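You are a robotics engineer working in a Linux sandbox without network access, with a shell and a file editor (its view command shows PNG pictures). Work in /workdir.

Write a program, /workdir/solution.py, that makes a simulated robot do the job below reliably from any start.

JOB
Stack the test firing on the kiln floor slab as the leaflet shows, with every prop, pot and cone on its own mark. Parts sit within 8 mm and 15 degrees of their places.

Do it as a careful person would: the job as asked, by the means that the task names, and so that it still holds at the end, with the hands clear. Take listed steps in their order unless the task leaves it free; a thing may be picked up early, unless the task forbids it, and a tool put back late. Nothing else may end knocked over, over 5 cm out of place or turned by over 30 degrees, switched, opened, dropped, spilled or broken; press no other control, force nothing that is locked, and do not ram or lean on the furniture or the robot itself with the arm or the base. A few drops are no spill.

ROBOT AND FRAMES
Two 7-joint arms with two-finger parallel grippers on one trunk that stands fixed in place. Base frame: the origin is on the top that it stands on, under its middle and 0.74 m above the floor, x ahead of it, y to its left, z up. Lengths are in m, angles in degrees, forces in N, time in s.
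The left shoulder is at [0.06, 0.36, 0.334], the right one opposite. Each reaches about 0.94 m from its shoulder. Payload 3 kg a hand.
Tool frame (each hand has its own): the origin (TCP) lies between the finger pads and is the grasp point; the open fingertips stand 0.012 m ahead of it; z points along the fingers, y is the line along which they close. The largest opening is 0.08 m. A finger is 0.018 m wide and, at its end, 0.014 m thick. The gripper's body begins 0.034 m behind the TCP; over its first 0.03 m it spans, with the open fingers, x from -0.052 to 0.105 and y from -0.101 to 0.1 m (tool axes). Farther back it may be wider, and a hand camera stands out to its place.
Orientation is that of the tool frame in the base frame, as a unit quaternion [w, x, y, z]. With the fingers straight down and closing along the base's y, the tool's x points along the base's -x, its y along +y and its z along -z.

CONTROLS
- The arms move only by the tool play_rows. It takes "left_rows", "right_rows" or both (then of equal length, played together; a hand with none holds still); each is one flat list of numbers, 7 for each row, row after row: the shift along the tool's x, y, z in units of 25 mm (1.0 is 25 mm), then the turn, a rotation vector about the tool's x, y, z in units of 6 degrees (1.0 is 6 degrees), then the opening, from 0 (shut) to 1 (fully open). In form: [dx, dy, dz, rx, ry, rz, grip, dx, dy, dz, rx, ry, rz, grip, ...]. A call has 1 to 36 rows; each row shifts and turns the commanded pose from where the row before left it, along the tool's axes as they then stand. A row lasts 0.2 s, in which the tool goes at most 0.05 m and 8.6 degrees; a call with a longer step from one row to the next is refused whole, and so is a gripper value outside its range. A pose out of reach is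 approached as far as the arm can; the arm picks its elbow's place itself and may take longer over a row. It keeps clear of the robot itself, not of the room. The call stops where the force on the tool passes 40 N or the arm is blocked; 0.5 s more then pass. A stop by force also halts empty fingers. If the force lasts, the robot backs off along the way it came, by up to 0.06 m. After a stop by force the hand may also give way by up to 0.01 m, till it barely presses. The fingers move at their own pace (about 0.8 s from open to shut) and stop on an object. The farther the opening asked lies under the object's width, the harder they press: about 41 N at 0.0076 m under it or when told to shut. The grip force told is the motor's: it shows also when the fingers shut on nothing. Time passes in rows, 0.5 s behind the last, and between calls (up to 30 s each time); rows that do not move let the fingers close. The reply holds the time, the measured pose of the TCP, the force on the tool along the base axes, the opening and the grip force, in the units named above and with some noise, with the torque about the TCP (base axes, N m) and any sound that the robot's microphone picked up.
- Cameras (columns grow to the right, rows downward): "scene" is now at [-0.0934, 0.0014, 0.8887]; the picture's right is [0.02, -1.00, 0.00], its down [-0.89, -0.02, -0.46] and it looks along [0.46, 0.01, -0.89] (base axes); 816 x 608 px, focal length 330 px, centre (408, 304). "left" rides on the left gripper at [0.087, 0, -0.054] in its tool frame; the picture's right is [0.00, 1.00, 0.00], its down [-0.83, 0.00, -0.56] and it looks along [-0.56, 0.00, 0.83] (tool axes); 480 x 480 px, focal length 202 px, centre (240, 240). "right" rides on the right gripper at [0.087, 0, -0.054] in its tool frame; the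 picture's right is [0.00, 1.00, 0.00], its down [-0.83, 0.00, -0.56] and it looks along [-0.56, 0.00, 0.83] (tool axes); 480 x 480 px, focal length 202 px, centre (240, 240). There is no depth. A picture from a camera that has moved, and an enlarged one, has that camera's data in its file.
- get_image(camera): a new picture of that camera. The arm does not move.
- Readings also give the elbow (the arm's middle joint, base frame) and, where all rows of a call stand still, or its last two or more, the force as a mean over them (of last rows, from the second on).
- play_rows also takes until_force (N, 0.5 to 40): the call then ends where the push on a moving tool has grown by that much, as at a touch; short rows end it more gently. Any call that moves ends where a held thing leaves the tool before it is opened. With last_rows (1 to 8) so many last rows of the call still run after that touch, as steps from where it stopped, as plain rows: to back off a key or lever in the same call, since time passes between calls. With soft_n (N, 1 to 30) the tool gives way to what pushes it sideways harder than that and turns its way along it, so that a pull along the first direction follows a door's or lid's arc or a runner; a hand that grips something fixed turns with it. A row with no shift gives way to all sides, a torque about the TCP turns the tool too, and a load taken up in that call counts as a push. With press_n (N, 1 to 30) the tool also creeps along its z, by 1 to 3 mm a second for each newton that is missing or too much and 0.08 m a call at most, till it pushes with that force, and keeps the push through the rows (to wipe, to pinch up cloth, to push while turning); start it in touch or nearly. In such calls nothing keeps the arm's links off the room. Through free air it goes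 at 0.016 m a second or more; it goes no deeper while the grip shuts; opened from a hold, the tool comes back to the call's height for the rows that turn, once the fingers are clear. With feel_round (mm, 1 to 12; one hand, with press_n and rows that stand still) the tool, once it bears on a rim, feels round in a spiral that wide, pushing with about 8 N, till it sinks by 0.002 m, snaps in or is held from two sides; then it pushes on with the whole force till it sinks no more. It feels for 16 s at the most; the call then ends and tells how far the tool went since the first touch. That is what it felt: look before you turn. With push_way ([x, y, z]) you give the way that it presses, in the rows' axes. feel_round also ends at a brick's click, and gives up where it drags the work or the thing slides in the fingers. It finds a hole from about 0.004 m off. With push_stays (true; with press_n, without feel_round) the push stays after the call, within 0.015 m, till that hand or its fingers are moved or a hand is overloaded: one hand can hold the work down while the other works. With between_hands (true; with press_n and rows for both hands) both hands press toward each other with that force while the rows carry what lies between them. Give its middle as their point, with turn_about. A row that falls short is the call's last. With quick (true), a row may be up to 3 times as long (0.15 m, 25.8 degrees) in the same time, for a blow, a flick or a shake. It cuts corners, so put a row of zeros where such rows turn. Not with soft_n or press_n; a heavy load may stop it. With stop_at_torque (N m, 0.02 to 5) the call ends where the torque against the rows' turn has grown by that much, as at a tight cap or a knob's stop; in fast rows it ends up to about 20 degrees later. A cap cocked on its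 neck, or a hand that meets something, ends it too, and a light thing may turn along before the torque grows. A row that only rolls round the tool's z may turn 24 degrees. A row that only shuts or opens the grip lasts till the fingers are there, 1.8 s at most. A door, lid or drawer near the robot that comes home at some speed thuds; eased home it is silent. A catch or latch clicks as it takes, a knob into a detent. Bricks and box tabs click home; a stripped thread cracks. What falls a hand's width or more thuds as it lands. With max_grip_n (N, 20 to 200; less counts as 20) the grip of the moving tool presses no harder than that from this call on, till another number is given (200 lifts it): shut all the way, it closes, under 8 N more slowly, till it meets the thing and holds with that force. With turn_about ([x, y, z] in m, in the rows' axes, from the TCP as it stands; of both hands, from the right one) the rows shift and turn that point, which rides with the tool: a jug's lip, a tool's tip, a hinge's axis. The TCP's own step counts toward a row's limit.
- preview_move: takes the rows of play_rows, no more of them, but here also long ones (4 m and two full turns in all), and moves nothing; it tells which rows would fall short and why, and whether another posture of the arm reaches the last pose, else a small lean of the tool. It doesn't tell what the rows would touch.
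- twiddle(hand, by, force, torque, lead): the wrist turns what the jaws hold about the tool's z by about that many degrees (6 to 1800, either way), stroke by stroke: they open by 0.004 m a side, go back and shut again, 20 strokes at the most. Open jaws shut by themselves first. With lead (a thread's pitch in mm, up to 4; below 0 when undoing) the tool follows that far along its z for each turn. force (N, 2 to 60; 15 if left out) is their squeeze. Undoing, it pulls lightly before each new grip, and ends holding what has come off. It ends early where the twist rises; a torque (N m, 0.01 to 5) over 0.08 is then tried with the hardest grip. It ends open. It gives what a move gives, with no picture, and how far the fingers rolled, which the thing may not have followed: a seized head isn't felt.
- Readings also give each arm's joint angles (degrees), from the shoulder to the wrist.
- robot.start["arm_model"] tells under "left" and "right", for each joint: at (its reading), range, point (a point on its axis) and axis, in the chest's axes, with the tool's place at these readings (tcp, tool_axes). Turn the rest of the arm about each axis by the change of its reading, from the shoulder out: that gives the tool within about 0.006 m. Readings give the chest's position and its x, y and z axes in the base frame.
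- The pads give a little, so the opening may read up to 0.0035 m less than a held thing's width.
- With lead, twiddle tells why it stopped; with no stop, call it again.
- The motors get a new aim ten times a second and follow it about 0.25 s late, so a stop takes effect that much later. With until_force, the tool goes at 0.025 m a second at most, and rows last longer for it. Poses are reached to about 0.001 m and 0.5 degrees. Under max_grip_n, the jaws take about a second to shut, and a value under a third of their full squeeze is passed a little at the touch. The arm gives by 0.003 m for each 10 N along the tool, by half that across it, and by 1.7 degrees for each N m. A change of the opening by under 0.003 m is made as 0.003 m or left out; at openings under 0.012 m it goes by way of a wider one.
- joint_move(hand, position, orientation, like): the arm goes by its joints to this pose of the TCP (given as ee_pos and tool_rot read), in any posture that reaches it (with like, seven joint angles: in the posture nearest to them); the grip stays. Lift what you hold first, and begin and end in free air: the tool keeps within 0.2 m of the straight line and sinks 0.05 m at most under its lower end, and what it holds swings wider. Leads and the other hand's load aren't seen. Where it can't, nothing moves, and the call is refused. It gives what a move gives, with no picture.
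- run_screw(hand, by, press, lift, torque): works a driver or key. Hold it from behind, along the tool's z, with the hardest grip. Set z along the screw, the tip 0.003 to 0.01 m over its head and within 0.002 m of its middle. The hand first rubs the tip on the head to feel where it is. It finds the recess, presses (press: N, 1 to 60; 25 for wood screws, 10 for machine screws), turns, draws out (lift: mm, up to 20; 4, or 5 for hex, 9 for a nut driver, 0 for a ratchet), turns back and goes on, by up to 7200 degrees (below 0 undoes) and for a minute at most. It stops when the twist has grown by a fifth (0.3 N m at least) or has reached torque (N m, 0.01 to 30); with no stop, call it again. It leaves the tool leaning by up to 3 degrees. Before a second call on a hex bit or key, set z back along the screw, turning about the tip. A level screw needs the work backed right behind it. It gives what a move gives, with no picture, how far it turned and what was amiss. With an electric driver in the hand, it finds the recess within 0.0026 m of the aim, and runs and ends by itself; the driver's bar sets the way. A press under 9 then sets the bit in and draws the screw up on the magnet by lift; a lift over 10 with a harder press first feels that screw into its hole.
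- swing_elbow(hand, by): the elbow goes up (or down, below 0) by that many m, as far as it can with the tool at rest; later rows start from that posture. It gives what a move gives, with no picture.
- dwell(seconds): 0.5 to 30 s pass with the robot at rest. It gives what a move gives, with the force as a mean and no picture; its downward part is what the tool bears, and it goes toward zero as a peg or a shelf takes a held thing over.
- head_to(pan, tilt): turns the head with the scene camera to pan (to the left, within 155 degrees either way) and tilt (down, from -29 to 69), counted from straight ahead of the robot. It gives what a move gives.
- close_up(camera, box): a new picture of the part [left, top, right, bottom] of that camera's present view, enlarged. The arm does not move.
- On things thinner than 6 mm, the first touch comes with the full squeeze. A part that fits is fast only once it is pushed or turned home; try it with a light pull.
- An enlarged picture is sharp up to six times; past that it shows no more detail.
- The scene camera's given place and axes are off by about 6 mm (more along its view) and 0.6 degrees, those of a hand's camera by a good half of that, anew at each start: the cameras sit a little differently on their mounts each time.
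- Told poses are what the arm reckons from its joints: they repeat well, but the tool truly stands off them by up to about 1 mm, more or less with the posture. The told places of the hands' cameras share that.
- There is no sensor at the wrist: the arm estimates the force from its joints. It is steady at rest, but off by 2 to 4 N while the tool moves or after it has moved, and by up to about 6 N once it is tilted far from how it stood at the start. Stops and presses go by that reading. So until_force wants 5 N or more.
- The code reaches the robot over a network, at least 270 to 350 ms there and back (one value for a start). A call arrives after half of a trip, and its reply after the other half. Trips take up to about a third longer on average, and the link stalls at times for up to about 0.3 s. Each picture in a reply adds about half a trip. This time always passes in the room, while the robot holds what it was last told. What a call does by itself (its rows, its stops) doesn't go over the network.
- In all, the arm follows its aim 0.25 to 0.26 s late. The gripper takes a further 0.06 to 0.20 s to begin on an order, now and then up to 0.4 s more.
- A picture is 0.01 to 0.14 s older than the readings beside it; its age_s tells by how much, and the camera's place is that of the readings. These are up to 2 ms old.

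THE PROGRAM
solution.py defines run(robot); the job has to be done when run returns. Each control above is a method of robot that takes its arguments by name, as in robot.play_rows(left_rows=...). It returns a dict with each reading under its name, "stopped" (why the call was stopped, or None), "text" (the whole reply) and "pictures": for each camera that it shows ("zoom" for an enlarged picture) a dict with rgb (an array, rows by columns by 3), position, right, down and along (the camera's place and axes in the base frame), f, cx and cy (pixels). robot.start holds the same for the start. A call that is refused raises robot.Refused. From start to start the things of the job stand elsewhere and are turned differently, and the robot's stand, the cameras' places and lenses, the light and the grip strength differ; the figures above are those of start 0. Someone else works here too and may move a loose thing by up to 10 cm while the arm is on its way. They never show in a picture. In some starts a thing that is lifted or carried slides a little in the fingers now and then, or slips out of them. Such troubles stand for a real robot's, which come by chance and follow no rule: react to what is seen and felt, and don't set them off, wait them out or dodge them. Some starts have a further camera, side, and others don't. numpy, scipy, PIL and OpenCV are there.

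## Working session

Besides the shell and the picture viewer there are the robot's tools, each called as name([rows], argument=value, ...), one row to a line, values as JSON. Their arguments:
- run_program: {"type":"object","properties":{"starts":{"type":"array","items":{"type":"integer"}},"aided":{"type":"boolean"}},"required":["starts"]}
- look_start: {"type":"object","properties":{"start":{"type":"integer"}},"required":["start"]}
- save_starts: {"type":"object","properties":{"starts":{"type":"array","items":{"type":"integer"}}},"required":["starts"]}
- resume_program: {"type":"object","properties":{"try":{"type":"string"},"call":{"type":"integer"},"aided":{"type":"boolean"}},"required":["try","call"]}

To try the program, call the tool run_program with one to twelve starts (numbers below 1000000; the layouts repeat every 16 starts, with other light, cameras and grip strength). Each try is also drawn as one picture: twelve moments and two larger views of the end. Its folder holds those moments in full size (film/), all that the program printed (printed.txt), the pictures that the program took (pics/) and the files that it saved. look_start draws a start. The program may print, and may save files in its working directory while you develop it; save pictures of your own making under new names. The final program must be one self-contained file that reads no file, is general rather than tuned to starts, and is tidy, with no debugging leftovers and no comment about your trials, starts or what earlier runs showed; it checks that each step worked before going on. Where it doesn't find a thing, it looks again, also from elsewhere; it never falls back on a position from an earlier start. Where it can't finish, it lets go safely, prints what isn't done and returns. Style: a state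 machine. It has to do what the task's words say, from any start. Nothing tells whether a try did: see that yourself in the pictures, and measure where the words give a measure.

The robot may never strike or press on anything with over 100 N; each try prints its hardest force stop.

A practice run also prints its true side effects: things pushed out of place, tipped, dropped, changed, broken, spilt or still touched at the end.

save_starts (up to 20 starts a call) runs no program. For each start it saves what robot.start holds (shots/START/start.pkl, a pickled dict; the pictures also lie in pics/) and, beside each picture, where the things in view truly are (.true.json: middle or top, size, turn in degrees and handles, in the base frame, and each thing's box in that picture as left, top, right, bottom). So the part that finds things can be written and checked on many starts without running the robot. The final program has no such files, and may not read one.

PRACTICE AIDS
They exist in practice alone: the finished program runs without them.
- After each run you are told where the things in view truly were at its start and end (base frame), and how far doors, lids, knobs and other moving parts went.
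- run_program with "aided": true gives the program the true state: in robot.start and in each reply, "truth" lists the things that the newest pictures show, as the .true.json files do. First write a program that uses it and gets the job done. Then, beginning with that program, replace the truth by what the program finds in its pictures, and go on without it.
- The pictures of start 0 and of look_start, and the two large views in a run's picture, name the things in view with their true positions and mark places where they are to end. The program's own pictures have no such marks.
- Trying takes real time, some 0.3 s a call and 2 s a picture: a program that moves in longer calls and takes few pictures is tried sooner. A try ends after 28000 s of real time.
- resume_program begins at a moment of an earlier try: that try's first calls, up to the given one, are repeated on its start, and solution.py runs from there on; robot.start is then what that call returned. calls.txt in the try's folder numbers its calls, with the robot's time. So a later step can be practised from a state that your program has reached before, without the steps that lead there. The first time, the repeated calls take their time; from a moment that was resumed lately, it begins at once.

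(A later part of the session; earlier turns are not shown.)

View /workdir/dev/ends.jpg

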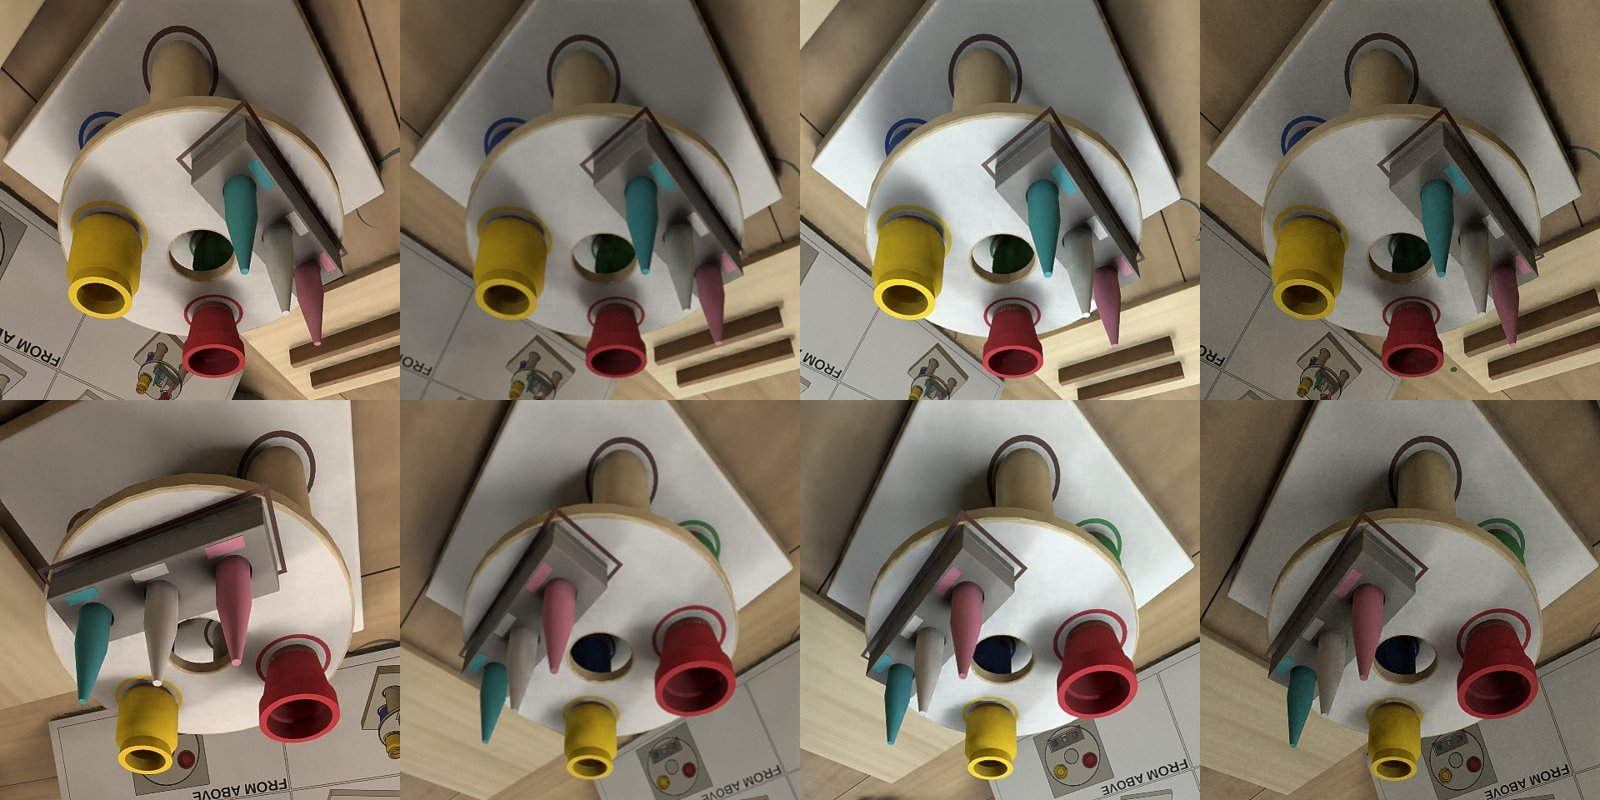

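View /workdir/dev/slips.jpg

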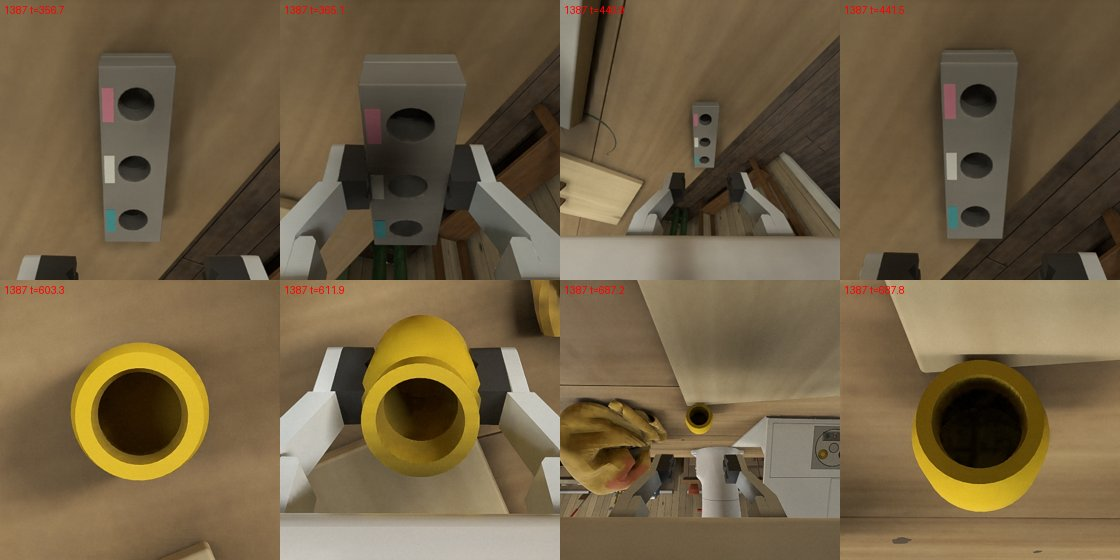

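View /workdir/runs/034_start11387/film.png

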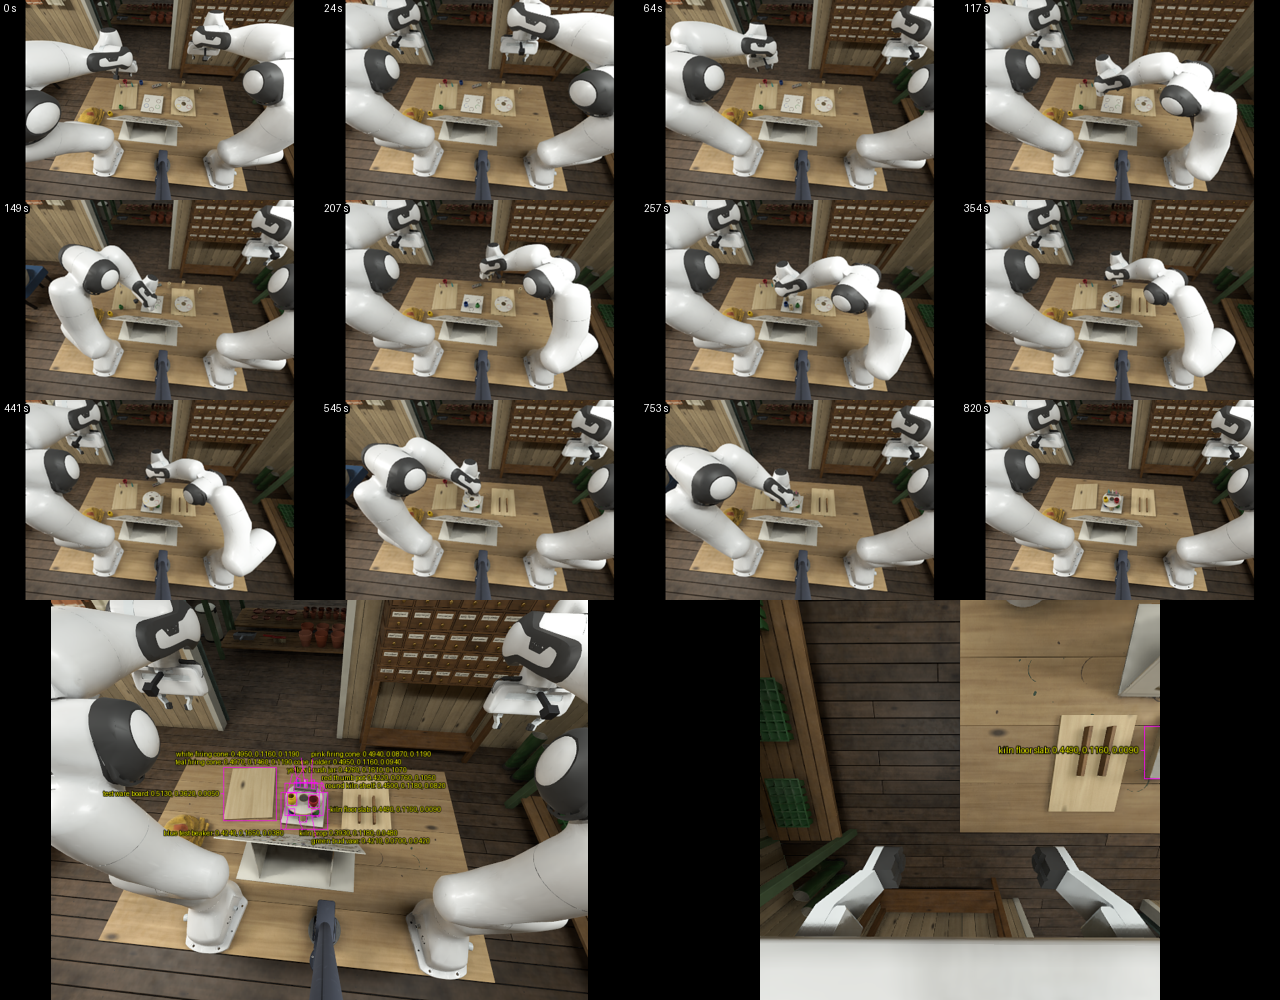

